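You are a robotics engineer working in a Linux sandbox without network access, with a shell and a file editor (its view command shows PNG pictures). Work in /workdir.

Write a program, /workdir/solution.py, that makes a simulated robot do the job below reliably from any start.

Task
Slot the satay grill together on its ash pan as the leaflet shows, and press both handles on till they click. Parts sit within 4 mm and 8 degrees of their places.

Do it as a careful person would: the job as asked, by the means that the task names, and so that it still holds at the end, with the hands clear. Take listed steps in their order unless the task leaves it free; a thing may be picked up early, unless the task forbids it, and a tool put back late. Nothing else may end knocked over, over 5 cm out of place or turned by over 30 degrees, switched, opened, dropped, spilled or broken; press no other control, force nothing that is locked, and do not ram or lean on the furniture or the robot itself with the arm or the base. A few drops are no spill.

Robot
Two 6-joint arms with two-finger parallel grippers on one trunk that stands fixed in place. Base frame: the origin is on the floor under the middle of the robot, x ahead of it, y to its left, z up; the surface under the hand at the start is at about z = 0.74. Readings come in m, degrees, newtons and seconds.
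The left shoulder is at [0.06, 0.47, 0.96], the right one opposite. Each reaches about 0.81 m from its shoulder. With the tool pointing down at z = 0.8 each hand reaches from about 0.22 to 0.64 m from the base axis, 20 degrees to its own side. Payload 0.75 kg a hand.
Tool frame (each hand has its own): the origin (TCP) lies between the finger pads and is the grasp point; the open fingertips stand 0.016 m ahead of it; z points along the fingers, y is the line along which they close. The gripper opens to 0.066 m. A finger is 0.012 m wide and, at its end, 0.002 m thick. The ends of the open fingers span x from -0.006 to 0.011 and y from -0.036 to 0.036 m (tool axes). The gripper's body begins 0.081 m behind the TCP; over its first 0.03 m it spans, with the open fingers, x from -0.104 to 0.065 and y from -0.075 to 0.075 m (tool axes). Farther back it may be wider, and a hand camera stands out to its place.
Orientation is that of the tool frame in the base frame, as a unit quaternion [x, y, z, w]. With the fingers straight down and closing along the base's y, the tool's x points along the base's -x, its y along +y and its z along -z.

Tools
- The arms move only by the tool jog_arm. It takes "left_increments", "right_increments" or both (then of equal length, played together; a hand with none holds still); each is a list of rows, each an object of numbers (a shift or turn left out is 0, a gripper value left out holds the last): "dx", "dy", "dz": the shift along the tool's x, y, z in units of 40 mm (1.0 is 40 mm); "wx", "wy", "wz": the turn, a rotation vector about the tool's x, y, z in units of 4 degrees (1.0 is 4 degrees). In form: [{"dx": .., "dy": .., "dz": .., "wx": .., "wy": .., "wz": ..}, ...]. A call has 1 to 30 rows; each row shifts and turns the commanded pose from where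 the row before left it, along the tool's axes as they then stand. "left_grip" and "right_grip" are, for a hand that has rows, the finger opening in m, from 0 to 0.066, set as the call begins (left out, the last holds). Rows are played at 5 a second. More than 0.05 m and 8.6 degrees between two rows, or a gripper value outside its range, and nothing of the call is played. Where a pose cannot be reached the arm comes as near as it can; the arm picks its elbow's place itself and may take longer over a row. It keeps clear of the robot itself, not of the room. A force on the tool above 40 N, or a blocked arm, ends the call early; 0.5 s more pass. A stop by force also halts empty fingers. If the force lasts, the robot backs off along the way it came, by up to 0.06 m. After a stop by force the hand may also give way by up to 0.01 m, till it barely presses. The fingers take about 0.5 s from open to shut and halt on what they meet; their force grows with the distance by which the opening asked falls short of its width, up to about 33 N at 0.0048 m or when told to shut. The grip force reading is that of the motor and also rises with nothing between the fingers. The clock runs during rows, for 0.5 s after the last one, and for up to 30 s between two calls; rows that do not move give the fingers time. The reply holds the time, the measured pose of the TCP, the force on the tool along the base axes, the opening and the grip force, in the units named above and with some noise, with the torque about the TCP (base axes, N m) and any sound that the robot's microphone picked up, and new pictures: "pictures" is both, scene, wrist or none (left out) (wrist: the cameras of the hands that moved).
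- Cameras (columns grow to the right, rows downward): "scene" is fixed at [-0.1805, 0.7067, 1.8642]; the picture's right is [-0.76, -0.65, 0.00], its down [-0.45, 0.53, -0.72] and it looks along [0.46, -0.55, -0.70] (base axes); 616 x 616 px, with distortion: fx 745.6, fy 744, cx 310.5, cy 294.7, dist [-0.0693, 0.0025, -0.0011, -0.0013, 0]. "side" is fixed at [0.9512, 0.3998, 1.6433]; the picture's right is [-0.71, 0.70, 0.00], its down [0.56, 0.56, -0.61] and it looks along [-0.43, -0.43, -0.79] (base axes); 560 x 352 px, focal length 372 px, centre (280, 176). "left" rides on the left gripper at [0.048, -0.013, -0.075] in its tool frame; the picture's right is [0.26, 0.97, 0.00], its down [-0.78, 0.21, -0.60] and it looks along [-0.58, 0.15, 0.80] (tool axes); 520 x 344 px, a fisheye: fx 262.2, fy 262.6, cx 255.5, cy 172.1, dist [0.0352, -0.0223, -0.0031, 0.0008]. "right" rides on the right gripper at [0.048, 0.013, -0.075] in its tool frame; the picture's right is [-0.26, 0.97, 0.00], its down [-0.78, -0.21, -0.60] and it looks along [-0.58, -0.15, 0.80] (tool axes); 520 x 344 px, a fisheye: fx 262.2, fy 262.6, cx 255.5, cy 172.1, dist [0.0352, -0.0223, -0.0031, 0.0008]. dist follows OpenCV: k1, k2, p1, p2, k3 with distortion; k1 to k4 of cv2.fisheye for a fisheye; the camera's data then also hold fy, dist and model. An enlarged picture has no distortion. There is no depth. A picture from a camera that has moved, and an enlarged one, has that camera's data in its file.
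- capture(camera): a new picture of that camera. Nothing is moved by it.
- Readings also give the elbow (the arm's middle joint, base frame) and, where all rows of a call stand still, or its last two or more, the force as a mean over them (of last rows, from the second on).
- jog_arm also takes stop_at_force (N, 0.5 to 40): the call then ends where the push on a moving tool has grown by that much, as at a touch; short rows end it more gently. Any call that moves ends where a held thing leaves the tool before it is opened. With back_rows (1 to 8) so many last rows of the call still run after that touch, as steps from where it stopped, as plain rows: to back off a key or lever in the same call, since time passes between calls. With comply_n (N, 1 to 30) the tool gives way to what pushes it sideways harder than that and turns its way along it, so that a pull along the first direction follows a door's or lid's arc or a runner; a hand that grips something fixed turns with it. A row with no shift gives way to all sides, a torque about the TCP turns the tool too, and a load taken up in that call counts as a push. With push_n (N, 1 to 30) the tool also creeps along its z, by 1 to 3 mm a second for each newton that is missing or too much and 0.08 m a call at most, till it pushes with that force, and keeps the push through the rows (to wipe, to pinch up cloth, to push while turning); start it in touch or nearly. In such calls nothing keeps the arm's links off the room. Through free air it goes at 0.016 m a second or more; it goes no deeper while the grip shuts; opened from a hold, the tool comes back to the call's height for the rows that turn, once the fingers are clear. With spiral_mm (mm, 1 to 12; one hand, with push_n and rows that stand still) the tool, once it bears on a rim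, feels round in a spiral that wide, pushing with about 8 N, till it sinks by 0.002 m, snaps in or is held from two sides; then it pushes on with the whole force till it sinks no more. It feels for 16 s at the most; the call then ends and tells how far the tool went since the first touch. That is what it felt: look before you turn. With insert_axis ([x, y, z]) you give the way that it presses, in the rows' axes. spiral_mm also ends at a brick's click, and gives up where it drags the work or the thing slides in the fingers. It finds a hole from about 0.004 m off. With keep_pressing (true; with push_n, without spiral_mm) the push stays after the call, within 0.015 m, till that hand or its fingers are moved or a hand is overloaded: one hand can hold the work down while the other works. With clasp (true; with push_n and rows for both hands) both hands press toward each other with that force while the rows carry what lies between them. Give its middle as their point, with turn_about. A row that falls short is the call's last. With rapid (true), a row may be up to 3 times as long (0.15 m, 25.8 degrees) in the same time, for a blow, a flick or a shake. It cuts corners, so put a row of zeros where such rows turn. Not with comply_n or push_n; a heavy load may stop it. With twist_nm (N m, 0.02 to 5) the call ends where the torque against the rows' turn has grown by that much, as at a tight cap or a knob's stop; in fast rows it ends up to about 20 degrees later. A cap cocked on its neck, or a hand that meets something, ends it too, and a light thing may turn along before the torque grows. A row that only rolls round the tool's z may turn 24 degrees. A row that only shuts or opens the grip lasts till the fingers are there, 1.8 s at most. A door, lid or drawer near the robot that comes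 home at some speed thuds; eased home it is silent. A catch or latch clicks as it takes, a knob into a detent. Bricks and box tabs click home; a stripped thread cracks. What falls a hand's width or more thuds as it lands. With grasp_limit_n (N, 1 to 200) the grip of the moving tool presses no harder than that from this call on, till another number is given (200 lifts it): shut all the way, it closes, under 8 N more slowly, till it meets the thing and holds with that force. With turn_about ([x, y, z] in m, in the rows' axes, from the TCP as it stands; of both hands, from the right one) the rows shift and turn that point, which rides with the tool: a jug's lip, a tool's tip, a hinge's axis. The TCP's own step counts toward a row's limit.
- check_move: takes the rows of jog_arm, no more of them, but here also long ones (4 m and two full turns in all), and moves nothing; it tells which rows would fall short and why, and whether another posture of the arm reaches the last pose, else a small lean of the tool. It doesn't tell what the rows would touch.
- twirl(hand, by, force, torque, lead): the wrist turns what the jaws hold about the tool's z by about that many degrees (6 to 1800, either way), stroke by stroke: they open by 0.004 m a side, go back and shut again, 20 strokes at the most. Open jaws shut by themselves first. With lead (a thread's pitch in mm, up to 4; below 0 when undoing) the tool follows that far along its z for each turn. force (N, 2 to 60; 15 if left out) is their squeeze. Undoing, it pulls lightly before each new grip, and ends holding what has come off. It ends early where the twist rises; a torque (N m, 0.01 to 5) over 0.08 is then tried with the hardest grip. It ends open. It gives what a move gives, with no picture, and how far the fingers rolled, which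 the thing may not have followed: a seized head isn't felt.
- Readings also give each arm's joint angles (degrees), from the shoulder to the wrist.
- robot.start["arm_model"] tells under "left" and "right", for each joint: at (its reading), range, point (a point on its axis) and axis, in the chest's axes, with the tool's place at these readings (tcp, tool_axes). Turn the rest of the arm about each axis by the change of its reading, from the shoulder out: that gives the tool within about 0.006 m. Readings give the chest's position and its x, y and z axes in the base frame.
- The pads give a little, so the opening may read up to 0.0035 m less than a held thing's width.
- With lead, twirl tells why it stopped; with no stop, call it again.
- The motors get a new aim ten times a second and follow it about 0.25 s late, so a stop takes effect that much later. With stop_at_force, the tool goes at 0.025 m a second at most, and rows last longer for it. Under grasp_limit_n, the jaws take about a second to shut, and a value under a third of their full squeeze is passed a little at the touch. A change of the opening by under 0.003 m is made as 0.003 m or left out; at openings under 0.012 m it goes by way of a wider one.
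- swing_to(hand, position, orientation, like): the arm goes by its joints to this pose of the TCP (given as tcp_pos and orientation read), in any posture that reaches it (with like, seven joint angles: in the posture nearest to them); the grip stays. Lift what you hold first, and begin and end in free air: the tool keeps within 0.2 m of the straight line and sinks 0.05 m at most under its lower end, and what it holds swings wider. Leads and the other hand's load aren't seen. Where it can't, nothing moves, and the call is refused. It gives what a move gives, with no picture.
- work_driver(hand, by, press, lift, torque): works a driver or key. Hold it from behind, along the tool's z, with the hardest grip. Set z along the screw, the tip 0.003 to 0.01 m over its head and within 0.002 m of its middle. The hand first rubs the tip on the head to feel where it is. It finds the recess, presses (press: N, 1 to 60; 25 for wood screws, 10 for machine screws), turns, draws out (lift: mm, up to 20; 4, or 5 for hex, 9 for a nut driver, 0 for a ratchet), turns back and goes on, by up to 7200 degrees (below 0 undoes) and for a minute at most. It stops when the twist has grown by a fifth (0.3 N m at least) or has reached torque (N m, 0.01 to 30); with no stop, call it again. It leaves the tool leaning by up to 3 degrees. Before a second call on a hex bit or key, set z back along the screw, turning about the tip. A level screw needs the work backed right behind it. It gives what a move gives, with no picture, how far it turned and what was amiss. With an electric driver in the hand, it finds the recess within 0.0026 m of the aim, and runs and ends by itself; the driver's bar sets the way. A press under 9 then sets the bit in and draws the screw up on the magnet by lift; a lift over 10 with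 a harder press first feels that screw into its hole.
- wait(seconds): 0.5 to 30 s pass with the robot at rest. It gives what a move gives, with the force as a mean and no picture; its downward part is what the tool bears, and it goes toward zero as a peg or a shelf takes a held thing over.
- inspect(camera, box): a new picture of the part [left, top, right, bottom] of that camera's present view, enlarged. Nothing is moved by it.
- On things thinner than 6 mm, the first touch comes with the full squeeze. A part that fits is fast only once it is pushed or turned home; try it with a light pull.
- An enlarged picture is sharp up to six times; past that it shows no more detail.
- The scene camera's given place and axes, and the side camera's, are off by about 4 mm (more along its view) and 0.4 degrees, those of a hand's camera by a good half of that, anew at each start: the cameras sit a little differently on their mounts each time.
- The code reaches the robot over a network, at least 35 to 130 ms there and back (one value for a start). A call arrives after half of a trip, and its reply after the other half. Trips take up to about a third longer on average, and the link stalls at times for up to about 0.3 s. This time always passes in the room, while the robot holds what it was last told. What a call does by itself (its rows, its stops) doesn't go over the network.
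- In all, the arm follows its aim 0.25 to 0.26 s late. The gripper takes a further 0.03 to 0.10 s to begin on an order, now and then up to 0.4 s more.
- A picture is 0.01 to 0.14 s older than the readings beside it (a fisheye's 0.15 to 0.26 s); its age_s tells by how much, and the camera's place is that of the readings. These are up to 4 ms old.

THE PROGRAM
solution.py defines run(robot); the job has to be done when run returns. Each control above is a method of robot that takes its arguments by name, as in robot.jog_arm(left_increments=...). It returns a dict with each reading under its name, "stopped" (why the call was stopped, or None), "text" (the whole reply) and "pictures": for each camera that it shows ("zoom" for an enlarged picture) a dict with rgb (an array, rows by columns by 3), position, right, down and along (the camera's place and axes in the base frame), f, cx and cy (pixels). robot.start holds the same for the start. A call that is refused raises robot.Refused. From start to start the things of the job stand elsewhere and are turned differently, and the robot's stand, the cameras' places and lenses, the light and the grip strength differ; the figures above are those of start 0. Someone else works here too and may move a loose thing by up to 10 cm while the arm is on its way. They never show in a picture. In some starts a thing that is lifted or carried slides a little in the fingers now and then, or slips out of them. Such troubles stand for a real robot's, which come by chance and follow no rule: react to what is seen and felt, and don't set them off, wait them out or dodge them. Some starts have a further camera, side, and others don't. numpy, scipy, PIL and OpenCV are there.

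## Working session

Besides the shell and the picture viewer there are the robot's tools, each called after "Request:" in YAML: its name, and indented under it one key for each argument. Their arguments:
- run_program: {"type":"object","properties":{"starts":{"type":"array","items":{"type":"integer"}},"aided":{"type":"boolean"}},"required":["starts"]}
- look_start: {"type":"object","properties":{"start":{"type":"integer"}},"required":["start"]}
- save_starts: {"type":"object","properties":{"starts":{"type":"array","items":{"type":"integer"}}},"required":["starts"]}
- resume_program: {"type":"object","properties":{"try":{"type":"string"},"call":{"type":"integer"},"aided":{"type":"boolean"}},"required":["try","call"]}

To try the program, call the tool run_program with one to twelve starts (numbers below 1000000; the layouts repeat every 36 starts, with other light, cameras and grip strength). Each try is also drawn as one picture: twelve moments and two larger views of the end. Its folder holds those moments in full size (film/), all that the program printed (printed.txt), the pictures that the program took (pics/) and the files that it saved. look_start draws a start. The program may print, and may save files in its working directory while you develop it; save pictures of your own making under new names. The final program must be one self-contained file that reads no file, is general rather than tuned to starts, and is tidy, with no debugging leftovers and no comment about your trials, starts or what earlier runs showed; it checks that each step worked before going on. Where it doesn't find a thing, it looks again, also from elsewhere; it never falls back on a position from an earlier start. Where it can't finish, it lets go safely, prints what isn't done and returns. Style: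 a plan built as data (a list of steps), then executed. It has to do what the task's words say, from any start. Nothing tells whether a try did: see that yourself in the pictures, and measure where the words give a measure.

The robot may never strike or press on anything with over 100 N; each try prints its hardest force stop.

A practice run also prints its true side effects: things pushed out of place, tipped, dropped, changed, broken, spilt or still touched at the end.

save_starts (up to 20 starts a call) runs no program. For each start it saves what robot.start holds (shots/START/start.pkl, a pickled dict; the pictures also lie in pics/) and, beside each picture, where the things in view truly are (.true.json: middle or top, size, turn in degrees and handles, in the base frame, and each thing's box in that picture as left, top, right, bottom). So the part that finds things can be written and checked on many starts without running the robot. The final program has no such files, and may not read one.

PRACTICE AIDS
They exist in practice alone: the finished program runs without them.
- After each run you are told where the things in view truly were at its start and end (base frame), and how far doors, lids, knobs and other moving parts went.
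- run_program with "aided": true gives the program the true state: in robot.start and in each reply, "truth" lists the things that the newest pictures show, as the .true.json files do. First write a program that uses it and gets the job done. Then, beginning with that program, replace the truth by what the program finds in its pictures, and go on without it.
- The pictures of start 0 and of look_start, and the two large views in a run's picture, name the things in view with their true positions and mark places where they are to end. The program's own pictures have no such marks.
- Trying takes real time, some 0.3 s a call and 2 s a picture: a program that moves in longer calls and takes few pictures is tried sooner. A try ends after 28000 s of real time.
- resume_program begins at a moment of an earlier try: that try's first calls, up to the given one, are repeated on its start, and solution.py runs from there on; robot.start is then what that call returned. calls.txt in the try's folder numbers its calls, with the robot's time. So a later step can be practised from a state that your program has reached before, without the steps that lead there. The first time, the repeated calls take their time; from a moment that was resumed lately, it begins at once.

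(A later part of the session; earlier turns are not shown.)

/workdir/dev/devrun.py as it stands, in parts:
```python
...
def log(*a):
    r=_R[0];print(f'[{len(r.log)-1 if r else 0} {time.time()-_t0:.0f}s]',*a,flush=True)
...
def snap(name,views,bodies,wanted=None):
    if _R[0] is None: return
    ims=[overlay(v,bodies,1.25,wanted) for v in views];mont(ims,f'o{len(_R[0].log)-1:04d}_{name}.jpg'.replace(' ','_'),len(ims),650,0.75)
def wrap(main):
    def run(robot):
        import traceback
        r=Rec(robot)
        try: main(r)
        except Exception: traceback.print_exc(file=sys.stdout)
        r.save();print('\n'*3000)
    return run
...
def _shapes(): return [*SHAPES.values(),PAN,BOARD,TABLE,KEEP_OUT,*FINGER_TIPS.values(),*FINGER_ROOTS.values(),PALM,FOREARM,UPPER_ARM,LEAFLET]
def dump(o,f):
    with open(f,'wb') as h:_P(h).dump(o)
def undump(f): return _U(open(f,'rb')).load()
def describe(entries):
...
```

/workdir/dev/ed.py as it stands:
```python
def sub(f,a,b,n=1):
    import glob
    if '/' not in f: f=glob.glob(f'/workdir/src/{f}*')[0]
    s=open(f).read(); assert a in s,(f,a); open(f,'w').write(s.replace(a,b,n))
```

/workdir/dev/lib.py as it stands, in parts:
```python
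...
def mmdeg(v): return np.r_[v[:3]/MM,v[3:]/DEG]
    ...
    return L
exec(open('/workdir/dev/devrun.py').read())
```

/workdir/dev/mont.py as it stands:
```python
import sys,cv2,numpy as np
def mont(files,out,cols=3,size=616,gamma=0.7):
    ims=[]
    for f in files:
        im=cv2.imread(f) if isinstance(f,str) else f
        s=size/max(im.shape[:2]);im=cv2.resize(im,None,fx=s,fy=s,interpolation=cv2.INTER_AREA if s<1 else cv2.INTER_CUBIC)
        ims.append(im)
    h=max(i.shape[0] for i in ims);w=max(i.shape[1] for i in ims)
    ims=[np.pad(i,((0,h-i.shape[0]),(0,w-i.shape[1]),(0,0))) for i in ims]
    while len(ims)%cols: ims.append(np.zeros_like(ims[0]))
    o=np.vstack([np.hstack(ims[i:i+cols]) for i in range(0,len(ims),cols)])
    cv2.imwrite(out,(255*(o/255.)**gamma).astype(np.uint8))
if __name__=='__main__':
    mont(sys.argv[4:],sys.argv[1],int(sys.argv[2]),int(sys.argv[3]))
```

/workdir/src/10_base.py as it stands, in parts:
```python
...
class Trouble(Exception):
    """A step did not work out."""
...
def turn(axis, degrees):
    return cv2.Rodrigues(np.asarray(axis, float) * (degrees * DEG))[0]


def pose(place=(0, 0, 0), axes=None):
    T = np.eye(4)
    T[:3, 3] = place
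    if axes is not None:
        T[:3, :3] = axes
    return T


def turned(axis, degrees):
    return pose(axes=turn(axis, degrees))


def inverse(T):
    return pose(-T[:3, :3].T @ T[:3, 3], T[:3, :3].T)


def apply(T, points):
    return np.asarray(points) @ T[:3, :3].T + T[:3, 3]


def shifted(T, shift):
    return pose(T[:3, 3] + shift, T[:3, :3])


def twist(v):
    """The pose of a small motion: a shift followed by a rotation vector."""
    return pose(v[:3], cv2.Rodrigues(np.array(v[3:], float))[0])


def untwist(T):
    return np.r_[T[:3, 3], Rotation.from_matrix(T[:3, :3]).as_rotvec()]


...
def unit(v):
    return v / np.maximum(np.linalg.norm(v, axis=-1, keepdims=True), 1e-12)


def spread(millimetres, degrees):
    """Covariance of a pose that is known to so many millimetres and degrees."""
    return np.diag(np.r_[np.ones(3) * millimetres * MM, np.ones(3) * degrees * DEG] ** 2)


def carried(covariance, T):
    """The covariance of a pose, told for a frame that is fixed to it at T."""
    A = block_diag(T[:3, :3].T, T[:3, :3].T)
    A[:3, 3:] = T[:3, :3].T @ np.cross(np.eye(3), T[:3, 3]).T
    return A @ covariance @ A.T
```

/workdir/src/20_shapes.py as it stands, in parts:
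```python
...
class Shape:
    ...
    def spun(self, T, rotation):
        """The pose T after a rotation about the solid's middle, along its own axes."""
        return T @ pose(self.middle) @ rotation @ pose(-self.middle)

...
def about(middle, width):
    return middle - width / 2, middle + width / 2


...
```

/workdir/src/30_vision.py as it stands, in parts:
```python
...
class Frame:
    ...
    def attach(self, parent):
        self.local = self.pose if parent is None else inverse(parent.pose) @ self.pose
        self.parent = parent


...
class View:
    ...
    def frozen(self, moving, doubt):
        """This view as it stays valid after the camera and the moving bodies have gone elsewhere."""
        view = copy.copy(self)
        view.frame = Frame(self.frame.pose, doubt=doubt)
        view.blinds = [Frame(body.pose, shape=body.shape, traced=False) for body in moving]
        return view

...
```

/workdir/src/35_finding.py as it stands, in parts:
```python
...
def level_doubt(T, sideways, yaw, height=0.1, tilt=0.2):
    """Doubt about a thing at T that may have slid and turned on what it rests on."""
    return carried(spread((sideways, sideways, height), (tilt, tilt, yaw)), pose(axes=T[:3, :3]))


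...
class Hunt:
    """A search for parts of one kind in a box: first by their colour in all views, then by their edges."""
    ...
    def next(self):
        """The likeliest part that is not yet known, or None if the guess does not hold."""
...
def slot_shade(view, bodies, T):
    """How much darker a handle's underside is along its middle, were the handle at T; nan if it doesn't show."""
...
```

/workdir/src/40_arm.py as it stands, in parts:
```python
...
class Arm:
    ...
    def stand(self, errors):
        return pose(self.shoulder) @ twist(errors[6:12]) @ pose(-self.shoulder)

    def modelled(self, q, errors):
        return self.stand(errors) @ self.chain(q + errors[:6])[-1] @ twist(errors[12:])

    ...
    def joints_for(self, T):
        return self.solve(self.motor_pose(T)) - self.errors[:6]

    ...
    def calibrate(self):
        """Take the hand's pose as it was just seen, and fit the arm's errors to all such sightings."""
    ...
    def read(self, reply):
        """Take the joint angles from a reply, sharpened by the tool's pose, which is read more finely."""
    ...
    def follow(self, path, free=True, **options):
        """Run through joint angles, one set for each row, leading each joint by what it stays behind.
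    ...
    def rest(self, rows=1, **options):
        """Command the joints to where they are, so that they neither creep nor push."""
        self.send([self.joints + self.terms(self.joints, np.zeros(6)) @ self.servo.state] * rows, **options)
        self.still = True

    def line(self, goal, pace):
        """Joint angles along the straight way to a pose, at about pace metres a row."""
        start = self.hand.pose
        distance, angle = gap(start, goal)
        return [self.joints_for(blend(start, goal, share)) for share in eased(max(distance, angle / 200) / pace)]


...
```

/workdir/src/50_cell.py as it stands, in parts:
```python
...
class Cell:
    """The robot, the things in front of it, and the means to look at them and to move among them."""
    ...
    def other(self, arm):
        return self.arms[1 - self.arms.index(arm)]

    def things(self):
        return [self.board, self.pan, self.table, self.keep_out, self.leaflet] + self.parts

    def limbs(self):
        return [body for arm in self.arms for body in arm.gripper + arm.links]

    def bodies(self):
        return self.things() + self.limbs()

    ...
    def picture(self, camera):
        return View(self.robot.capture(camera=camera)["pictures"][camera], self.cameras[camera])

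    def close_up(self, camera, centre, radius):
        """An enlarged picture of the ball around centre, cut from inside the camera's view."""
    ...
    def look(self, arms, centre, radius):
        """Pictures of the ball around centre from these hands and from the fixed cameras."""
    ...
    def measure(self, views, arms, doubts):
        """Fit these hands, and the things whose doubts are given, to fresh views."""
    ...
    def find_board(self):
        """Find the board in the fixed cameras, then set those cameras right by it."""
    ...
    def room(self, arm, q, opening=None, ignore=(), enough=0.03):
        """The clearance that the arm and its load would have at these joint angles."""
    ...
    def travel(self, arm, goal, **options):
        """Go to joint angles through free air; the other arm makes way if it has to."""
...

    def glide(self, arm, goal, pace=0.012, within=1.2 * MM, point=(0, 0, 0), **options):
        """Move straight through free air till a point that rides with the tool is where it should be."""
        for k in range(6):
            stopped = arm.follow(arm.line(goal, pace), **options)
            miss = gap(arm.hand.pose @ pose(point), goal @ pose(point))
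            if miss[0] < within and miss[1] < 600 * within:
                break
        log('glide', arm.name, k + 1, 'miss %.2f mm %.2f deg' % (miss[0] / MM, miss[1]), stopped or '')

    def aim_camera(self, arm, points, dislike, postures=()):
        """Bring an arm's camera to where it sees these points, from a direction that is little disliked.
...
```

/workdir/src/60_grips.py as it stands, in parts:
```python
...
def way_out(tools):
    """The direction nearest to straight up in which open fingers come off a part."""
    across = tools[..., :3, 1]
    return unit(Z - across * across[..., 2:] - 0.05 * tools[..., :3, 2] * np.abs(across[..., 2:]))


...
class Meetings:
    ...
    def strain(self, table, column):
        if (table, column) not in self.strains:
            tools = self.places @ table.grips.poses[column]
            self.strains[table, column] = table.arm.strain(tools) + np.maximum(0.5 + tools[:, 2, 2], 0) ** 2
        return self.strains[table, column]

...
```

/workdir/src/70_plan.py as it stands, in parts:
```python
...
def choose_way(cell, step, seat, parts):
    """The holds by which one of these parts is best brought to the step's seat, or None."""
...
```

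```bash
cd /workdir; cat > src/75_stock.py <<'EOF'
# -------------------------------------------------------------------------- the stock

# Middles of the patches of the table that are searched for parts: first the right half, then all of it.
RIGHT_HALF = [(-0.1, -0.21), (0.08, -0.21), (0.08, -0.38), (-0.1, -0.38)]
WHOLE_TABLE = [(x, y) for y in (-0.48, -0.3, -0.1, 0.1, 0.3, 0.42) for x in (-0.13, 0.13)]
PATCH = np.array([(x, y, 0.01) for x in np.linspace(-0.1, 0.1, 5) for y in np.linspace(-0.1, 0.1, 5)])


class Stock:
    """Keeps track of the parts that lie about."""

    def __init__(self, cell, fitted):
        self.cell, self.fitted = cell, fitted

    def loose(self, kind=None):
        taken = [*self.fitted.values(), *(arm.held for arm in self.cell.arms)]
        return [part for part in self.cell.parts if part not in taken and kind in (None, part.kind)]

    def missing(self):
        return KIT - Counter(part.kind for part in self.cell.parts)

    def peer(self, points, dislike):
        """A lasting view of some points from the nearer free hand."""
        cell = self.cell
        arm = min(cell.arms, key=lambda arm: (arm.held is not None, np.linalg.norm(arm.shoulder - points.mean(0))))
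        cell.aim_camera(arm, points, dislike)
        arm.rest()
        view = cell.picture(arm.name)
        cell.measure([view], [arm], {})
        return view.frozen(cell.limbs(), HAND_DOUBT)

    def search(self, patches):
        """Look these patches over, forget the parts that are gone from there, and find those that are missing."""
        cell = self.cell
        centres = apply(cell.board.pose, np.c_[patches, np.zeros(len(patches))])
        views = [self.peer(centre + PATCH, lambda d: 4 * (1 - d[:, 2])) for centre in centres]
        cell.withdraw()
        views += [cell.close_up(name, centre, 0.16).frozen(cell.limbs(), FIXED_DOUBT)
                  for centre in centres for name in cell.fixed_cameras]
        for part in self.loose():
            before, part.doubt = part.local, level_doubt(part.pose, 1.5, 1)
            fit(views, cell.things(), [part], [part])
            if part.seen > 10 and part.match < 0.35:
                log('forget', part.kind, part.pose[:3, 3] / MM, part.seen, part.match)
                cell.parts.remove(part)
            part.local = before
        low = np.maximum(centres.min(0) - (0.15, 0.15, 0.012), cell.board.pose[:3, 3] + TABLE.low - 0.02)
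        for kind in ("grate", "side plate", "end plate", "dividing plate", "handle", "bar"):
            if self.missing()[kind]:
                hunt = Hunt(kind, views, cell.things(), low, centres.max(0) + (0.19, 0.16, 0.05))
                for _ in range(self.missing()[kind] + 3):
                    part = hunt.next() if self.missing()[kind] else None
                    if part:
                        cell.parts.append(part)
                        if kind == "handle":
                            self.find_slot(part, views)
        snap('stock', views[:4], cell.things())

    def find_slot(self, handle, views):
        """Roll a handle's model till its slot is where the real one is; look at its sides if need be."""
        rolls = sorted((handle.shape.spun(handle.pose, roll) for roll in ROLLS), key=lambda T: -T[2, 2])
        for T in rolls[:0:-1]:
            shades = np.array([slot_shade(view, self.cell.things(), T) for view in views])
            if np.isnan(shades).all() and abs(T[:3, 2] @ handle.pose[:3, 2]) > 0.7:
                wish = unit(Z - T[:3, 2])
                view = self.peer(apply(T, np.outer((-15, 0, 15), X * MM)), lambda d: 8 * (1 - d @ wish))
                shades = np.array([slot_shade(view, self.cell.things(), T)])
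            log('slot', T[2, 2], shades)
            if (shades > 0.12).sum() > (shades < 0.06).sum():
                handle.local = T
                return
        handle.local = rolls[0]

    def complete(self, near=None):
        """Find the parts that are not known: round a point if one is given, and farther afield while any lack."""
        rounds = [RIGHT_HALF, WHOLE_TABLE]
        if near is not None:
            x, y, _ = apply(inverse(self.cell.board.pose), near)
            rounds[0] = [(x - 0.05, y - 0.04), (x + 0.05, y), (x - 0.03, y + 0.05)]
        for patches in rounds:
            if self.missing():
                self.search(patches)


EOF
cat > src/80_job.py <<'EOF'
# ----------------------------------------------------------------------------- the job

def misplacement(part, T):
    """How far a part is from a pose, and by what angle, whichever way round it may be."""
    middle = pose(part.shape.middle)
    return min((gap(part.pose @ middle @ same, T @ middle) for same in SAME[part.kind]), key=lambda miss: miss[1])


def slip_doubt(part, millimetres=1.5, degrees=2.5):
    """Doubt about a part that may have slid and turned between the pads."""
    return carried(spread((millimetres, 0.4, millimetres), (0.8, degrees, 0.8)), part.local)


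def nearest_edge(part, point):
    edges = apply(part.pose, part.shape.skin)
    return edges[np.linalg.norm(edges - point, axis=1).argmin()]


class Fitter:
    """Carries out the steps of the plan."""

    def __init__(self, robot):
        self.cell, self.fitted = Cell(robot), {}
        self.stock = Stock(self.cell, self.fitted)
        self.work = None

    def prepare(self):
        cell = self.cell
        cell.withdraw()
        cell.find_board()
        for arm in cell.arms:
            cell.calibrate(arm)
            cell.withdraw()
        self.stock.complete()

    # Where a part belongs.

    def place(self, step):
        return self.cell.pan.pose @ pose(np.multiply(step.place, MM), turn(Z, step.yaw))

    def seat(self, step):
        """The step's place, moved along with its supports as they truly stand."""
        place = self.place(step)
        if not step.supports:
            return place
        points, shifts = [], []
        for name in step.supports:
            support, due = self.fitted[name], self.place(STEPS[name])
            stands = min((support.pose @ half for half in HALF_TURNS), key=lambda T: gap(T, due)[1])
            if len(step.supports) == 1:
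                return stands @ inverse(due) @ place
            point = np.clip(apply(inverse(due) @ place, step.entry * MM * Z), support.shape.low, support.shape.high)
            points.append((apply(due, point) - place[:3, 3]) * (1, 1, 0))
            shifts.append(apply(stands, point) - apply(due, point))
        yaw = np.cross(points, shifts)[:, 2].sum() / np.square(points).sum()
        return shifted(place, np.mean(shifts, 0) * (1, 1, 0)) @ turned(Z, yaw / DEG)

    # Looking.

    def observe(self, arms, part, doubt, centre, others=()):
        """Measure these hands, a part, and the fitted parts that matter to it. Tells whether the part was seen."""
        cell, before = self.cell, part.local
        views = cell.look(arms, centre, max(0.075, 0.6 * np.linalg.norm(part.shape.high - part.shape.low)) + 0.02)
        doubts = {self.fitted[name]: spread((1.2, 0.5, 0.4), (1.0, 0.3, 0.5)) for name in others}
        cell.measure(views, arms, {**doubts, part: doubt, cell.pan: level_doubt(cell.pan.pose, 0.2, 0.05, 0.01, 0.01)})
        if part.match < 0.6:
            first = part.local, part.seen, part.match
            part.local, part.doubt = before, 16 * doubt
            fit(views, cell.bodies(), [part], [part], guesses=80, rounds=5)
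            if part.match < first[2] + 0.1:
                part.local, part.seen, part.match = first
        log('  see', part.kind, round(part.seen), round(part.match, 2), mmdeg(untwist(inverse(before) @ part.local)), [(round(v.seen), round(v.match, 2)) for v in views], 'trim', *[(arm.hand.pose - arm.modelled(arm.joints, arm.errors))[:3, 3] / MM for arm in arms])
        snap(part.kind, views, cell.bodies())
        return part.match > 0.45

    def lose(self, part):
        """Forget a part that is not where it was thought to be, and seek it from there."""
        log('LOST', part.kind)
        self.cell.parts.remove(part)
        self.work = None
        self.stock.complete(part.pose[:3, 3])

    # Handling.

    def grasp(self, hold):
        """Shut the fingers on a part, which lines it up with the pads."""
        arm, part = hold.arm, hold.part
        arm.rest(4, grip=0)
        log('grasp', arm.name, part.kind, arm.opening / MM, mmdeg(untwist(inverse(arm.hand.pose) @ hold.where @ hold.grip)))
        if not max(hold.width - 4 * MM, hold.width / 2) < arm.opening < hold.width + 4 * MM:
            arm.rest(3, grip=hold.opening)
            raise Trouble(f"the {arm.name} hand does not get hold of the {part.kind}")
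        miss = untwist(inverse(arm.hand.pose) @ hold.where @ hold.grip)
        part.parent, part.local = arm.hand, twist(miss * (1, 0, 1, 0, 1, 0)) @ inverse(hold.grip)
        arm.held, arm.held_width, self.work = part, hold.width, part

    def release(self, arm, opening):
        if arm.held.parent is arm.hand:
            arm.held.attach(None)
        arm.held = None
        arm.rest(3, grip=opening)

    def back_away(self, arm, direction):
        """Move straight on till the hand and its load are clear of everything, or the arm is at its end."""
        goal = start = arm.hand.pose
        for length in np.arange(0.02, 0.16, 0.005):
            T = shifted(start, length * direction)
            if arm.strain(T) > max(12, arm.strain(start)):
                T = shifted(T, 0.3 * length * unit((arm.shoulder - T[:3, 3]) * (1, 1, 0)) * (self.cell.room(arm, arm.joints_for(goal)) > 4 * MM))
            if not np.isfinite(arm.strain(T)):
                break
            goal = T
            if self.cell.room(arm, arm.joints_for(goal), min(arm.opening, 0.01) if not arm.held else None, enough=0.015) > 0.012:
                break
        arm.follow(arm.line(goal, 0.01), free=False)

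    def close_in(self, hold, direction, watchers, doubt):
        """Bring the open fingers round a part, looking on the way. Gives the hold as it has then to be."""
        cell, arm, part = self.cell, hold.arm, hold.part
        offset = inverse(part.pose) @ hold.where
        opening = min(hold.opening + 2 * abs((inverse(offset @ hold.grip) @ hold.grip)[1, 3]), WIDE_OPEN)
        start = shifted(hold.where @ hold.grip, 0.04 * direction)
        cell.travel(arm, arm.joints_for(start), grip=opening)
        for _ in range(2):
            if not self.observe([arm] + watchers, part, doubt, apply(part.pose, part.shape.middle)):
                return None
            if max(np.divide(gap(part.pose @ offset, hold.where), (0.012, 12))) > 1:
                raise Trouble(f"the {part.kind} has moved")
            cell.glide(arm, shifted(part.pose @ offset @ hold.grip, 0.034 * direction), within=2 * MM)
            if part.match > 0.7:
                break
        tool = part.pose @ offset @ hold.grip
        arm.follow(arm.line(shifted(tool, 6 * MM * direction), 0.01), free=False)
        cell.glide(arm, tool, 0.005, 1.5 * MM, tries=2, free=False)
        return hold._replace(where=part.pose @ offset)

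    def pick(self, hold):
        part, out = hold.part, way_out(hold.where @ hold.grip)
        final = self.close_in(hold, out, [], level_doubt(part.pose, 2, 2, 0.4, 0.6))
        if final is None:
            return self.lose(part)
        self.grasp(final)
        self.back_away(hold.arm, Z)

    def hand_over(self, hold):
        cell, part, taker = self.cell, hold.part, hold.arm
        giver = cell.other(taker)
        cell.travel(giver, giver.joints_for(hold.where @ inverse(part.local)))
        final = self.close_in(hold._replace(where=part.pose), -(part.pose @ hold.grip)[:3, 2], [giver], slip_doubt(part))
        if final is None:
            raise Trouble(f"the {part.kind} is not seen in the {giver.name} hand")
        self.grasp(final)
        self.release(giver, giver.held_width + 0.022)
        self.back_away(giver, -giver.hand.pose[:3, 2])

    def lower(self, arm, goal, height):
        """Let the held part down from this height to the goal. Tells whether nothing held it up."""
        part = arm.held
        for height in np.linspace(height, -2 * MM, int(height / 0.012) + 3)[1:]:
            arm.follow(arm.line(shifted(goal, height * Z) @ inverse(part.local), 0.004), free=False)
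            log('  down', round(height / MM), (part.pose - goal)[:3, 3] / MM, mmdeg(untwist(inverse(goal) @ part.pose))[3:], arm.reply[arm.name + '_force'])
            if part.pose[2, 3] - goal[2, 3] > max(height, 0) + 4 * MM:
                return False
        return True

    def put_down(self, hold):
        cell, arm, part = self.cell, hold.arm, hold.part
        cell.travel(arm, arm.joints_for(shifted(hold.where, 0.025 * Z) @ hold.grip))
        self.observe([arm], part, slip_doubt(part), part.pose[:3, 3])
        self.lower(arm, hold.where, 0.02)
        self.release(arm, hold.opening)
        part.local = hold.where
        self.back_away(arm, way_out(arm.hand.pose))

    def put_in(self, step, hold):
        """Bring the held part over its seat, line it up by sight, let it down, and let go."""
        cell, arm, part = self.cell, hold.arm, hold.part
        watcher, offset = cell.other(arm), inverse(self.seat(step)) @ hold.where
        entry = step.entry * MM - offset[2, 3]
        cell.travel(arm, arm.joints_for(shifted(hold.where, (entry + 0.012) * Z) @ hold.grip))
        mouth = hold.where[:3, 3] + entry * Z
        lower_edges = apply(part.pose, part.shape.skin[part.shape.skin[:, 2] < 0.02][::4])
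        arms = [arm, watcher][:1 + cell.aim_camera(watcher, lower_edges, lambda d: 5 * (d[:, 2] - 0.6) ** 2,
                                                   [arm.joints_for(hold.where @ hold.grip)])]
        for attempt in range(6):
            for _ in range(3):
                self.observe(arms, part, slip_doubt(part), mouth, step.supports)
                goal = self.seat(step) @ offset
                miss = gap(part.pose, shifted(goal, (entry + 4 * MM) * Z))
                if max(np.divide(gap(inverse(part.local), hold.grip), (0.008, 6))) > 1:
                    raise Trouble(f"the {part.kind} has slid in the fingers")
                if miss[0] > 1.2 * MM or miss[1] > 0.6:
                    cell.glide(arm, shifted(goal, (entry + 4 * MM) * Z) @ inverse(part.local), point=part.local[:3, 3])
                if miss[0] < 3 * MM and miss[1] < 2:
                    break
            if step.kind == "handle":
                dump((self, step, hold, goal, arms), f'handle_{len(_R[0].log) - 1}.pkl')
            if self.lower(arm, goal, entry + 4 * MM):
                break
            cell.glide(arm, shifted(goal, (entry + 4 * MM) * Z) @ inverse(part.local), tries=1, free=False)
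        else:
            raise Trouble(f"the {step.name} does not go in")
        self.release(arm, hold.opening)
        part.local = min((self.seat(step) @ half for half in HALF_TURNS), key=lambda T: gap(T, goal)[1])
        self.back_away(arm, way_out(arm.hand.pose))
        if not self.observe(arms, part, spread(1.5, 1.5), apply(part.pose, part.shape.middle), step.supports):
            return self.lose(part)
        distance, angle = misplacement(part, self.place(step))
        log('PLACED', step.name, '%.1f mm %.1f deg' % (distance / MM, angle), mmdeg(untwist(inverse(cell.pan.pose) @ part.pose))[:3])
        if distance < 3 * MM and angle < 4:
            self.fitted[step.name], self.work = part, None

    def advance(self, step):
        """Do the next thing that brings a part for this step nearer to its seat."""
        if not self.work and not self.stock.loose(step.kind):
            self.stock.complete()
        holds = choose_way(self.cell, step, self.seat(step), [self.work] if self.work else self.stock.loose(step.kind))
        if not holds:
            raise Trouble(f"no {step.kind} can be brought to its place")
        hold = holds[0]
        if self.cell.other(hold.arm).held:
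            self.hand_over(hold)
        elif not hold.arm.held:
            self.pick(hold)
        elif len(holds) > 1:
            self.put_down(hold)
        else:
            self.put_in(step, hold)

    def recover(self):
        """After a trouble: take note of what has slipped out of a hand, and get the hands free."""
        for arm in self.cell.arms:
            part = arm.held
            if part and arm.opening < 0.4 * arm.held_width:
                self.release(arm, 0.02)
                self.back_away(arm, Z)
                self.lose(part)
            elif self.cell.room(arm, arm.joints) < 0.01:
                self.back_away(arm, Z)

    def carry_out(self, step):
        troubles = 0
        for _ in range(16):
            dump(self, f'state_{len(_R[0].log) - 1}.pkl')
            try:
                self.advance(step)
            except Trouble as trouble:
                log('TROUBLE', trouble)
                troubles += 1
                if troubles > 3:
                    raise
                self.recover()
            if step.name in self.fitted:
                return
        raise Trouble(f"the {step.name} does not come to sit")


EOF
python3 - <<'EOF'
import sys;sys.path.insert(0,'dev')
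from ed import sub
sub('50','''    def glide(self, arm, goal, pace=0.012, within=1.2 * MM, point=(0, 0, 0), **options):''','''    def withdraw(self):
        """Bring the empty hands out of the way."""
        for arm in self.arms:
            if not arm.held and np.abs(arm.joints - RESTING)[:5].max() > 5:
                self.travel(arm, np.r_[RESTING[:5], arm.joints[5]])

    def glide(self, arm, goal, pace=0.012, within=1.2 * MM, point=(0, 0, 0), tries=4, **options):''')
sub('50',"        for k in range(6):\n            stopped = arm.follow(arm.line","        for k in range(tries):\n            stopped = arm.follow(arm.line")
s=open('dev/devrun.py').read()
s=s.replace("def dump(o,f):\n","def dump(o,f):\n    if _R[0] is None: return\n")
s+='''def job(robot,upto=99,state=None):
    if state:
        f=undump(state);n=int(state.split('_')[-1][:-4]);robot.log+=[robot.log[0]]*n
    else:
        f=Fitter(robot);f.prepare()
    for s in PLAN[:upto]:
        if s.name not in f.fitted: log('STEP',s.name,'t',f.cell.arms[0].reply['t']);f.carry_out(s)
    f.cell.withdraw();return f
'''
open('dev/devrun.py','w').write(s)
EOF
cat > solution.py <<'EOF'
import sys;sys.path.insert(0,'/workdir/dev')
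from lib import *
run=wrap(lambda robot: job(robot,5))
EOF
python3 -c "
import sys;sys.path.insert(0,'dev')
from lib import *"
```

```text
(no output)
```

Request:
run_program:
  starts: [7,0]
  aided: true

```text
start 7: the program ran to its end; ended at 825 s after 709 calls; force stops 0; side effects: satay side1 is still touched; picture: runs/008_start7/film.png
truly, at the start (base frame, m): end plate middle [0.39, 0.13, 0.802], turned -90.0 degrees; end plate middle [0.39, 0.27, 0.802], turned -90.0 degrees; dividing plate middle [0.39, 0.2, 0.781], turned -90.0 degrees; side plate middle [0.572, 0.215, 0.784], turned -90.0 degrees; side plate middle [0.512, 0.215, 0.784], turned -90.0 degrees; charcoal grate middle [0.536, -0.279, 0.773], turned -172.0 degrees; charcoal grate middle [0.589, -0.508, 0.769], turned -32.0 degrees; grill bar middle [0.325, -0.237, 0.754], turned -83.0 degrees; grill bar middle [0.394, -0.281, 0.754], turned -90.0 degrees; grill bar middle [0.384, -0.332, 0.754], turned 87.0 degrees; grill bar middle [0.394, -0.357, 0.754], turned -90.0 degrees; grill bar middle [0.394, -0.395, 0.754], turned -90.0 degrees; wooden handle middle [0.443, -0.51, 0.761], turned 178.0 degrees; wooden handle middle [0.34, -0.458, 0.762], turned 35.0 degrees; grill kitting board middle [0.46, -0.075, 0.753], turned -90.0 degrees; ash pan middle [0.475, -0.075, 0.76], turned -90.0 degrees
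truly, at the end (base frame, m): end plate middle [0.474, 0.025, 0.808], turned 89.0 degrees; end plate middle [0.475, -0.175, 0.808], turned 89.0 degrees; dividing plate middle [0.475, -0.075, 0.787], turned 89.0 degrees; side plate middle [0.572, 0.215, 0.784], turned -90.0 degrees; side plate middle [0.522, -0.077, 0.883], turned -90.0 degrees; charcoal grate middle [0.536, -0.279, 0.773], turned -172.0 degrees; charcoal grate middle [0.59, -0.508, 0.769], turned -32.0 degrees; grill bar middle [0.325, -0.237, 0.754], turned -83.0 degrees; grill bar middle [0.394, -0.281, 0.754], turned -90.0 degrees; grill bar middle [0.384, -0.332, 0.754], turned 87.0 degrees; grill bar middle [0.394, -0.357, 0.754], turned -90.0 degrees; grill bar middle [0.394, -0.395, 0.754], turned -90.0 degrees; wooden handle middle [0.443, -0.511, 0.761], turned 179.0 degrees; wooden handle middle [0.34, -0.458, 0.762], turned 35.0 degrees; ash pan middle [0.475, -0.075, 0.76], turned -90.0 degrees; grill kitting board middle [0.46, -0.075, 0.753], turned -90.0 degrees

start 0: the program ran to its end; ended at 678 s after 599 calls; force stops 5, the hardest at 40 N; side effects: satay side1 is still touched; picture: runs/008_start0/film.png
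truly, at the start (base frame, m): end plate middle [0.44, 0.18, 0.802], turned -90.0 degrees; end plate middle [0.44, 0.32, 0.802], turned -90.0 degrees; dividing plate middle [0.44, 0.25, 0.781], turned -90.0 degrees; side plate middle [0.622, 0.265, 0.784], turned -90.0 degrees; side plate middle [0.562, 0.265, 0.784], turned -90.0 degrees; charcoal grate middle [0.598, -0.24, 0.773], turned -90.0 degrees; charcoal grate middle [0.684, -0.38, 0.769], turned -121.0 degrees; grill bar middle [0.444, -0.193, 0.754], turned -90.0 degrees; grill bar middle [0.444, -0.231, 0.754], turned -90.0 degrees; grill bar middle [0.339, -0.202, 0.746], turned -5.0 degrees; grill bar middle [0.444, -0.307, 0.754], turned -90.0 degrees; grill bar middle [0.444, -0.345, 0.754], turned -90.0 degrees; wooden handle middle [0.479, -0.429, 0.762], turned 98.0 degrees; wooden handle middle [0.361, -0.412, 0.762], turned -125.0 degrees; ash pan middle [0.525, -0.025, 0.76], turned -90.0 degrees; grill kitting board middle [0.51, -0.025, 0.753], turned -90.0 degrees
truly, at the end (base frame, m): end plate middle [0.521, -0.123, 0.814], turned 90.0 degrees; end plate middle [0.525, 0.075, 0.808], turned -90.0 degrees; dividing plate middle [0.524, -0.025, 0.787], turned 90.0 degrees; side plate middle [0.622, 0.265, 0.784], turned -90.0 degrees; side plate middle [0.574, -0.025, 0.886], turned -90.0 degrees; charcoal grate middle [0.598, -0.24, 0.773], turned -90.0 degrees; charcoal grate middle [0.684, -0.38, 0.769], turned -121.0 degrees; grill bar middle [0.444, -0.193, 0.754], turned -90.0 degrees; grill bar middle [0.444, -0.231, 0.754], turned -90.0 degrees; grill bar middle [0.341, -0.202, 0.744], turned -5.0 degrees; grill bar middle [0.444, -0.307, 0.754], turned -90.0 degrees;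 grill bar middle [0.444, -0.345, 0.754], turned -90.0 degrees; wooden handle middle [0.479, -0.429, 0.762], turned 98.0 degrees; wooden handle middle [0.361, -0.412, 0.762], turned -125.0 degrees; ash pan middle [0.525, -0.025, 0.76], turned -90.0 degrees; grill kitting board middle [0.51, -0.025, 0.753], turned -90.0 degrees
```

```bash
cd /workdir; grep -av '^$' runs/008_start7/printed.txt | sed -n '/STEP right end/,$p' | grep -av travel | cut -c1-170 | head -130
```

```text
[57 93s] STEP right end plate t 34.0
[57 93s] way hand_to_hand 4.1 l#0 c0.8 lean40 at(-31,64) w3/25 s262 n9 | r#53 c0.1 lean30 at(31,64) w3/25 s489 n1 | r#1 c0.6 lean30 at(31,64) w3/25 s417 n15
[63 110s]   see end plate 93 0.91 [ 0.02  0.   -0.01  0.1  -0.03  0.08] [(114, 0.91), (211, 0.91), (231, 0.87)] trim [ 0.17 -0.36 -0.09]
[64 112s] glide left 1 miss 0.82 mm 0.21 deg 
[66 114s] glide left 1 miss 0.53 mm 0.27 deg 
[67 116s] grasp left end plate 2.4 [-0.12  0.57 -0.28 -0.27  0.07 -0.15]
[68 121s] way hand_to_hand 3.3 r#0 c0.1 lean30 at(31,64) w3/25 s428 n1 | r#1 c0.6 lean30 at(31,64) w3/25 s417 n6
[77 146s]   see end plate 92 0.94 [-0.37 -0.19 -0.95 -0.07  0.25  0.07] [(88, 0.94), (55, 0.91), (123, 0.97), (135, 0.97)] trim [ 0.68 -0.54 -0.14] [ 0.23 -0.03  0.46]
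[78 149s] glide right 1 miss 0.62 mm 0.22 deg 
[81 154s] glide right 2 miss 1.12 mm 0.32 deg 
[82 156s] grasp right end plate 2.4 [ 0.33 -0.58  0.3   0.12  0.02  0.04]
[84 161s] way directly 0.4 r#1 c0.4 lean30 at(31,64) w3/25 s417 n1
[86 172s] aim left 3.1305009914617186 2 [-0.03  0.19  0.2 ]
[93 183s]   see end plate 162 0.87 [-1.16  0.03  0.64 -0.13  0.54 -0.24] [(124, 0.82), (185, 0.9), (147, 0.9), (145, 0.81)] trim [ 0.69 -0.1  -0.28] [ 0.39 -0.34  0.1 ]
[94 186s] glide right 1 miss 0.26 mm 0.36 deg 
[99 191s]   see end plate 154 0.85 [ 0.79 -0.19 -0.81 -0.03 -0.48  0.08] [(115, 0.85), (183, 0.87), (142, 0.89), (133, 0.8)] trim [ 0.44 -0.06 -0.17] [ 0.69 -0.91  0.82]
[100 193s] glide right 1 miss 0.38 mm 0.42 deg 
[101 195s]   down 11 [ 0.39  0.4  11.99] [-0.1  -0.02 -0.29] [1.9, 2.5, 3.3]
[102 198s]   down 5 [0.5  0.9  7.55] [-0.18  0.06 -0.11] [-2.6, 0.0, 8.2]
[103 202s]   down -2 [-0.2   2.05  4.55] [-0.15  0.31  0.16] [-9.8, -2.3, 15.2]
[104 205s] glide right 1 miss 3.19 mm 0.09 deg 
[109 210s]   see end plate 146 0.87 [-2.22  0.3   1.43  0.21  2.38 -0.  ] [(113, 0.85), (177, 0.87), (140, 0.88), (131, 0.82)] trim [ 0.46 -0.12 -0.27] [ 0.63 -0.93  1.02
[113 216s] glide right 4 miss 0.35 mm 0.06 deg 
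[118 220s]   see end plate 159 0.84 [ 1.09 -0.58 -0.9  -0.27 -0.71  0.15] [(117, 0.84), (181, 0.87), (141, 0.88), (135, 0.79)] trim [ 0.43 -0.16 -0.03] [ 0.79 -0.99  0.91
[119 223s]   down 11 [ 1.02  0.27 12.46] [ 0.02  0.1  -0.03] [2.5, 1.7, 2.8]
[120 226s]   down 5 [0.89 0.81 7.77] [-0.04  0.13  0.12] [-0.2, 1.5, 6.4]
[121 230s]   down -2 [0.3  1.92 5.41] [-0.28  0.58  0.29] [-6.2, -1.0, 14.0]
[122 233s] glide right 1 miss 2.10 mm 0.27 deg 
[127 238s]   see end plate 155 0.86 [-2.34  0.46  1.7   0.2   2.38 -0.21] [(112, 0.86), (182, 0.88), (143, 0.88), (135, 0.82)] trim [ 0.48 -0.04 -0.05] [ 0.59 -1.03  0.91
[129 242s] glide right 2 miss 0.95 mm 0.29 deg 
[134 246s]   see end plate 158 0.83 [ 0.08 -0.15 -0.08 -0.1  -0.04  0.06] [(118, 0.86), (179, 0.86), (140, 0.86), (135, 0.81)] trim [ 0.47 -0.15 -0.04] [ 0.64 -0.99  0.87
[135 250s]   down 11 [ 0.54  0.56 12.24] [-0.1  -0.   -0.02] [0.5, 1.9, 1.7]
[136 252s]   down 5 [0.4  0.15 4.94] [-0.04 -0.13 -0.21] [1.4, -0.2, 3.3]
[137 256s]   down -2 [ 0.42  0.39 -0.02] [-0.16 -0.   -0.15] [1.2, 1.9, 7.8]
[144 265s]   see end plate 163 0.92 [-0.26 -0.48 -0.09 -0.13 -0.1  -0.12] [(149, 0.86), (223, 0.93), (174, 0.88), (157, 0.87)] trim [0.12 0.15 0.18] [ 0.5  -0.89  0.98]
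[144 265s] PLACED right end plate 0.5 mm 0.2 deg [  0.19 -99.49   5.9 ]
[144 265s] STEP left end plate t 157.6
[144 266s] way directly 0.5 l#0 c0.3 lean20 at(9,93) w3/25 s532 n8 | l#1 c0.3 lean20 at(9,93) w3/25 s565 n20
[150 274s]   see end plate 43 0.94 [ 0.02 -0.13 -0.31  0.04  0.04  0.  ] [(89, 0.86), (108, 0.81), (178, 0.93)] trim [ 0.09 -0.05 -0.58]
[151 275s] glide left 1 miss 0.42 mm 0.12 deg 
[154 278s] glide left 2 miss 0.51 mm 0.06 deg 
[155 281s] grasp left end plate 2.4 [-0.52 -0.09  0.34 -0.06 -0.14  0.06]
[156 285s] way directly 0.3 l#1 c0.3 lean20 at(10,93) w3/25 s566 n1
[158 296s] aim right 2.8901574154337832 2 [ 0.1  -0.17  0.2 ]
[165 307s]   see end plate 136 0.85 [ 0.1  -0.35 -0.36 -0.13 -0.03  0.12] [(102, 0.83), (171, 0.72), (135, 0.85), (201, 0.89)] trim [-0.26  0.04 -0.22] [ 0.17  0.19 -0.16
[169 313s] glide left 4 miss 4.40 mm 0.28 deg 
[174 318s]   see end plate 129 0.89 [ 0.06 -0.01 -0.04  0.02 -0.05 -0.03] [(97, 0.81), (171, 0.76), (131, 0.85), (199, 0.9)] trim [-0.52 -0.16 -0.15] [0.06 0.23 0.15]
[177 322s] glide left 3 miss 0.92 mm 0.08 deg 
[182 326s]   see end plate 128 0.9 [-0.15  0.15  0.22  0.07  0.08  0.02] [(95, 0.81), (175, 0.77), (134, 0.85), (194, 0.9)] trim [-0.38 -0.07 -0.39] [-0.05  0.34  0.37]
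[183 330s]   down 11 [-0.4   0.32 11.23] [-0.09 -0.2   0.03] [1.6, -3.3, 2.9]
[184 332s]   down 5 [-0.04  0.02  4.14] [-0.06 -0.15  0.24] [2.4, -2.8, 2.3]
[185 335s]   down -2 [ 0.42 -0.49 -0.62] [-0.16  0.16 -0.04] [9.1, -12.7, 9.7]
[192 343s]   see end plate 136 0.9 [-0.17  0.37 -0.4   5.22  0.01 -0.02] [(104, 0.83), (215, 0.71), (115, 0.9), (192, 0.9)] trim [-0.67 -0.16 -0.01] [-0.38  0.54  0.12]
[192 343s] PLACED left end plate 4.5 mm 5.2 deg [ 0.1  99.7   5.59]
[192 343s] way directly 0.5 l#0 c0.3 lean21 at(9,93) w3/25 s547 n3 | l#1 c0.3 lean20 at(9,93) w3/25 s567 n10
[197 348s]   see end plate 61 0.91 [ 0.01 -0.2  -0.   -0.08 -0.06 -0.04] [(104, 0.83), (106, 0.88), (187, 0.9)] trim [-0.12 -0.19 -0.28]
[198 349s] glide left 1 miss 1.50 mm 0.28 deg 
[201 352s] glide left 2 miss 4.06 mm 0.20 deg 
[202 354s] grasp left end plate 2.4 [ 2.    0.8   2.96 -0.07  0.03 -0.02]
[203 357s] way directly 0.3 l#1 c0.3 lean20 at(8,96) w3/25 s568 n1
[204 359s] aim right 2.3347042390158523 1 [ 0.1  -0.17  0.2 ]
[209 363s]   see end plate 139 0.88 [-1.13 -0.3  -0.18 -0.04  0.76  0.1 ] [(102, 0.81), (172, 0.75), (137, 0.85), (204, 0.89)] trim [-0.18 -0.08 -0.15] [-0.3   0.62  0.68
[210 366s] glide left 1 miss 0.97 mm 0.31 deg 
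[215 371s]   see end plate 132 0.89 [ 0.04  0.05 -0.08 -0.01 -0.06  0.08] [(94, 0.79), (175, 0.75), (135, 0.86), (200, 0.9)] trim [-0.52 -0.1  -0.22] [-0.51  0.69  1.  ]
[216 373s] glide left 1 miss 0.76 mm 0.16 deg 
[217 375s]   down 11 [ 0.83 -0.78 13.  ] [ 0.23  0.25 -0.16] [2.1, -4.5, 2.3]
[218 378s]   down 5 [ 1.26 -0.12  7.74] [ 0.21  0.33 -0.01] [-1.2, 0.7, 4.1]
[219 382s]   down -2 [ 1.19 -2.35  7.49] [ 0.45  0.57 -0.16] [1.7, -4.4, 9.3]
[220 385s] glide left 1 miss 2.63 mm 0.66 deg 
[225 390s]   see end plate 129 0.87 [-0.6  -0.31  0.1  -0.17  0.36  0.11] [(94, 0.78), (178, 0.75), (135, 0.86), (194, 0.89)] trim [-0.52 -0.05 -0.18] [-0.53  0.84  1.44]
[227 394s] glide left 2 miss 1.09 mm 0.15 deg 
[228 395s]   down 11 [ 0.01  0.69 11.45] [-0.18 -0.07  0.09] [-5.7, 7.0, 0.4]
[229 398s]   down 5 [ 0.95 -0.14  7.88] [-0.05  0.24  0.11] [1.2, -3.9, 5.1]
[230 401s]   down -2 [-2.04 -2.31  4.41] [-0.    0.23 -0.29] [1.8, -7.8, 10.6]
[231 405s] glide left 1 miss 7.17 mm 0.82 deg 
[236 411s]   see end plate 124 0.87 [-4.25  0.64  0.5   0.38  2.98 -0.08] [(92, 0.82), (176, 0.71), (136, 0.85), (196, 0.89)] trim [-0.22  0.01 -0.11] [-0.69  0.93  1.73]
[240 418s] glide left 4 miss 1.51 mm 0.11 deg 
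[245 422s]   see end plate 124 0.87 [ 0.29 -0.24 -0.14 -0.11 -0.16  0.04] [(98, 0.82), (182, 0.71), (136, 0.84), (192, 0.9)] trim [-0.52 -0.2   0.12] [-0.7   0.83  1.93]
[249 427s] glide left 4 miss 1.09 mm 0.12 deg 
[254 432s]   see end plate 127 0.89 [-0.01 -0.22  0.01 -0.14 -0.02 -0.05] [(101, 0.85), (179, 0.74), (134, 0.83), (200, 0.89)] trim [-0.34 -0.31 -0.11] [-0.68  0.81  2.07
[255 435s]   down 11 [ 0.03 -0.42  9.66] [ 0.12  0.1  -0.01] [4.1, -5.5, 2.2]
[256 438s]   down 5 [-0.22  0.43  4.21] [0.03 0.09 0.  ] [-9.6, 13.0, -1.1]
[257 441s]   down -2 [ 0.74 -0.84 -0.21] [ 0.35  0.09 -0.04] [2.8, -4.8, 2.7]
[264 449s]   see end plate 131 0.92 [-0.59  0.22 -0.36  5.3  -0.03  0.08] [(117, 0.85), (214, 0.7), (116, 0.88), (187, 0.9)] trim [-0.58  0.14  0.34] [-0.35  0.9   2.07]
[264 450s] PLACED left end plate 4.6 mm 5.3 deg [ 0.67 99.7   5.63]
[264 450s] way directly 0.5 l#0 c0.3 lean21 at(9,93) w3/25 s548 n3 | l#1 c0.3 lean20 at(9,93) w3/25 s567 n10
[269 454s]   see end plate 64 0.91 [ 0.02 -0.1  -0.02 -0.07 -0.05  0.02] [(109, 0.84), (108, 0.9), (192, 0.9)] trim [-0.21 -0.02 -0.16]
[273 457s] glide left 4 miss 2.44 mm 0.40 deg 
[275 460s] glide left 1 miss 0.97 mm 0.24 deg 
[276 462s] grasp left end plate 2.4 [ 0.85  0.29  0.5  -0.02  0.17 -0.13]
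[277 467s] way directly 0.3 l#1 c0.3 lean20 at(8,94) w3/25 s567 n1
[278 469s] aim right 2.3623754769853273 1 [ 0.1  -0.17  0.21]
[283 473s]   see end plate 129 0.79 [-0.85 -0.22 -0.03  0.05  0.43  0.05] [(97, 0.81), (171, 0.67), (136, 0.84), (197, 0.9)] trim [-0.04 -0.12 -0.1 ] [-0.38  0.72  2.27]
[285 478s] glide left 2 miss 0.55 mm 0.10 deg 
[290 482s]   see end plate 127 0.88 [ 0.03 -0.06  0.03 -0.11 -0.03  0.11] [(97, 0.79), (174, 0.75), (130, 0.86), (200, 0.9)] trim [-0.17 -0.08 -0.06] [-0.56  0.75  2.45]
[291 485s]   down 11 [-0.11 -0.18 10.87] [ 0.14 -0.07 -0.03] [0.9, -1.1, 2.2]
[292 489s]   down 5 [0.38 0.01 4.63] [-0.03  0.03  0.05] [2.6, -3.3, 2.6]
[293 492s]   down -2 [ 0.97 -0.4  -0.72] [-0.02  0.12 -0.02] [1.1, -2.3, 5.8]
[300 500s]   see end plate 129 0.9 [-0.67  0.09 -0.64 -0.01 -0.02 -0.01] [(110, 0.85), (223, 0.69), (112, 0.91), (192, 0.9)] trim [-0.43 -0.23 -0.04] [-0.37  0.74  2.16]
[300 501s] PLACED left end plate 1.0 mm 0.0 deg [ 0.67 99.93  5.35]
[300 501s] STEP dividing plate t 356.9
[300 501s] way hand_to_hand 4.0 l#0 c0.5 lean30 at(-31,52) w3/25 s334 n6 | r#71 c0.1 lean40 at(31,52) w3/25 s471 n1 | r#1 c0.8 lean40 at(31,52) w3/25 s476 n15
[306 511s]   see dividing plate 76 0.92 [-0.06  0.   -0.06  0.06 -0.1   0.06] [(114, 0.88), (160, 0.86), (216, 0.87)] trim [-0.24 -0.17 -0.25]
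[308 513s] glide left 2 miss 0.63 mm 0.33 deg 
[311 516s] glide left 2 miss 0.49 mm 0.23 deg 
[312 520s] grasp left dividing plate 2.8 [-0.29  0.14 -0.28  0.05  0.07  0.13]
[313 524s] way hand_to_hand 3.5 r#0 c0.2 lean40 at(31,52) w3/25 s520 n1 | r#1 c0.8 lean40 at(31,52) w3/25 s476 n2
[322 550s]   see dividing plate 55 0.89 [ 0.53 -0.06 -0.54 -0.12  0.21  0.2 ] [(140, 0.84), (135, 0.88), (104, 0.8), (116, 0.93)] trim [ 0.37 -0.56  0.05] [-0.07 -0.43 -0
[324 554s] glide right 2 miss 1.73 mm 0.13 deg 
[327 559s] glide right 2 miss 1.34 mm 0.10 deg 
[328 562s] grasp right dividing plate 2.8 [-0.45 -0.58  1.14  0.03  0.07  0.24]
[330 565s] way directly 0.6 r#1 c0.6 lean40 at(31,53) w3/25 s476 n1
[333 587s] aim left 2.8338741933616256 1 [0.03 0.19 0.2 ]
[340 597s]   see dividing plate 96 0.62 [ 5.96  0.13 -3.38  0.07 -8.16 -0.39] [(124, 0.82), (195, 0.83), (47, 0.61), (195, 0.82)] trim [ 0.23 -0.12 -0.29] [ 0.32 -0.05 -0
[340 598s] TROUBLE the dividing plate has slid in the fingers
[341 601s] way directly 1.4 r#1 c1.4 lean48 at(33,52) w3/25 s463 n1
[342 603s] aim left 2.263919275401965 1 [0.03 0.19 0.19]
[347 608s]   see dividing plate 92 0.72 [ 0.07 -0.09 -0.13 -0.06 -0.07  0.05] [(112, 0.86), (196, 0.84), (56, 0.61), (192, 0.84)] trim [ 0.35 -0.25 -0.42] [ 0.52 -0.24  0
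[348 611s] glide right 1 miss 0.23 mm 0.41 deg 
[353 616s]   see dividing plate 91 0.73 [ 0.03 -0.03 -0.03 -0.02 -0.05 -0.02] [(98, 0.85), (204, 0.84), (55, 0.66), (191, 0.85)] trim [ 0.45 -0.25 -0.16] [ 0.6  -0.31  0.
[354 619s]   down 11 [ 0.15  0.73 12.59] [-0.14 -0.22 -0.07] [-0.2, 2.3, 2.9]
[355 622s]   down 5 [0.56 0.68 5.89] [-0.19 -0.08  0.03] [1.8, 2.2, 4.2]
[356 626s]   down -2 [ 0.1   0.42 -0.42] [-0.06 -0.07  0.11] [-3.2, -5.1, 3.6]
[363 635s]   see dividing plate 107 0.71 [-0.18 -0.31 -0.27  0.04  0.01  0.11] [(115, 0.82), (220, 0.85), (68, 0.6), (179, 0.85)] trim [ 0.49 -0.05 -0.28] [ 0.86 -0.39  1
[363 635s] PLACED dividing plate 0.5 mm 0.1 deg [0.21 0.27 5.73]
[363 635s] STEP far side plate t 426.5
[363 635s] way hand_to_hand 4.4 l#4 c1.0 lean40 at(36,55) w3/25 s459 n2 | r#185 c0.2 lean40 at(-18,57) w3/25 s522 n1 | r#0 c0.7 lean40 at(-18,57) w3/25 s535 n13
[368 641s]   see side plate 88 0.91 [ 0.    0.12 -0.15  0.01 -0.02 -0.05] [(155, 0.91), (155, 0.9), (148, 0.9)] trim [-0.29 -0.06 -0.35]
[369 642s] glide left 1 miss 0.83 mm 0.38 deg 
[371 644s] glide left 1 miss 0.90 mm 0.38 deg 
```

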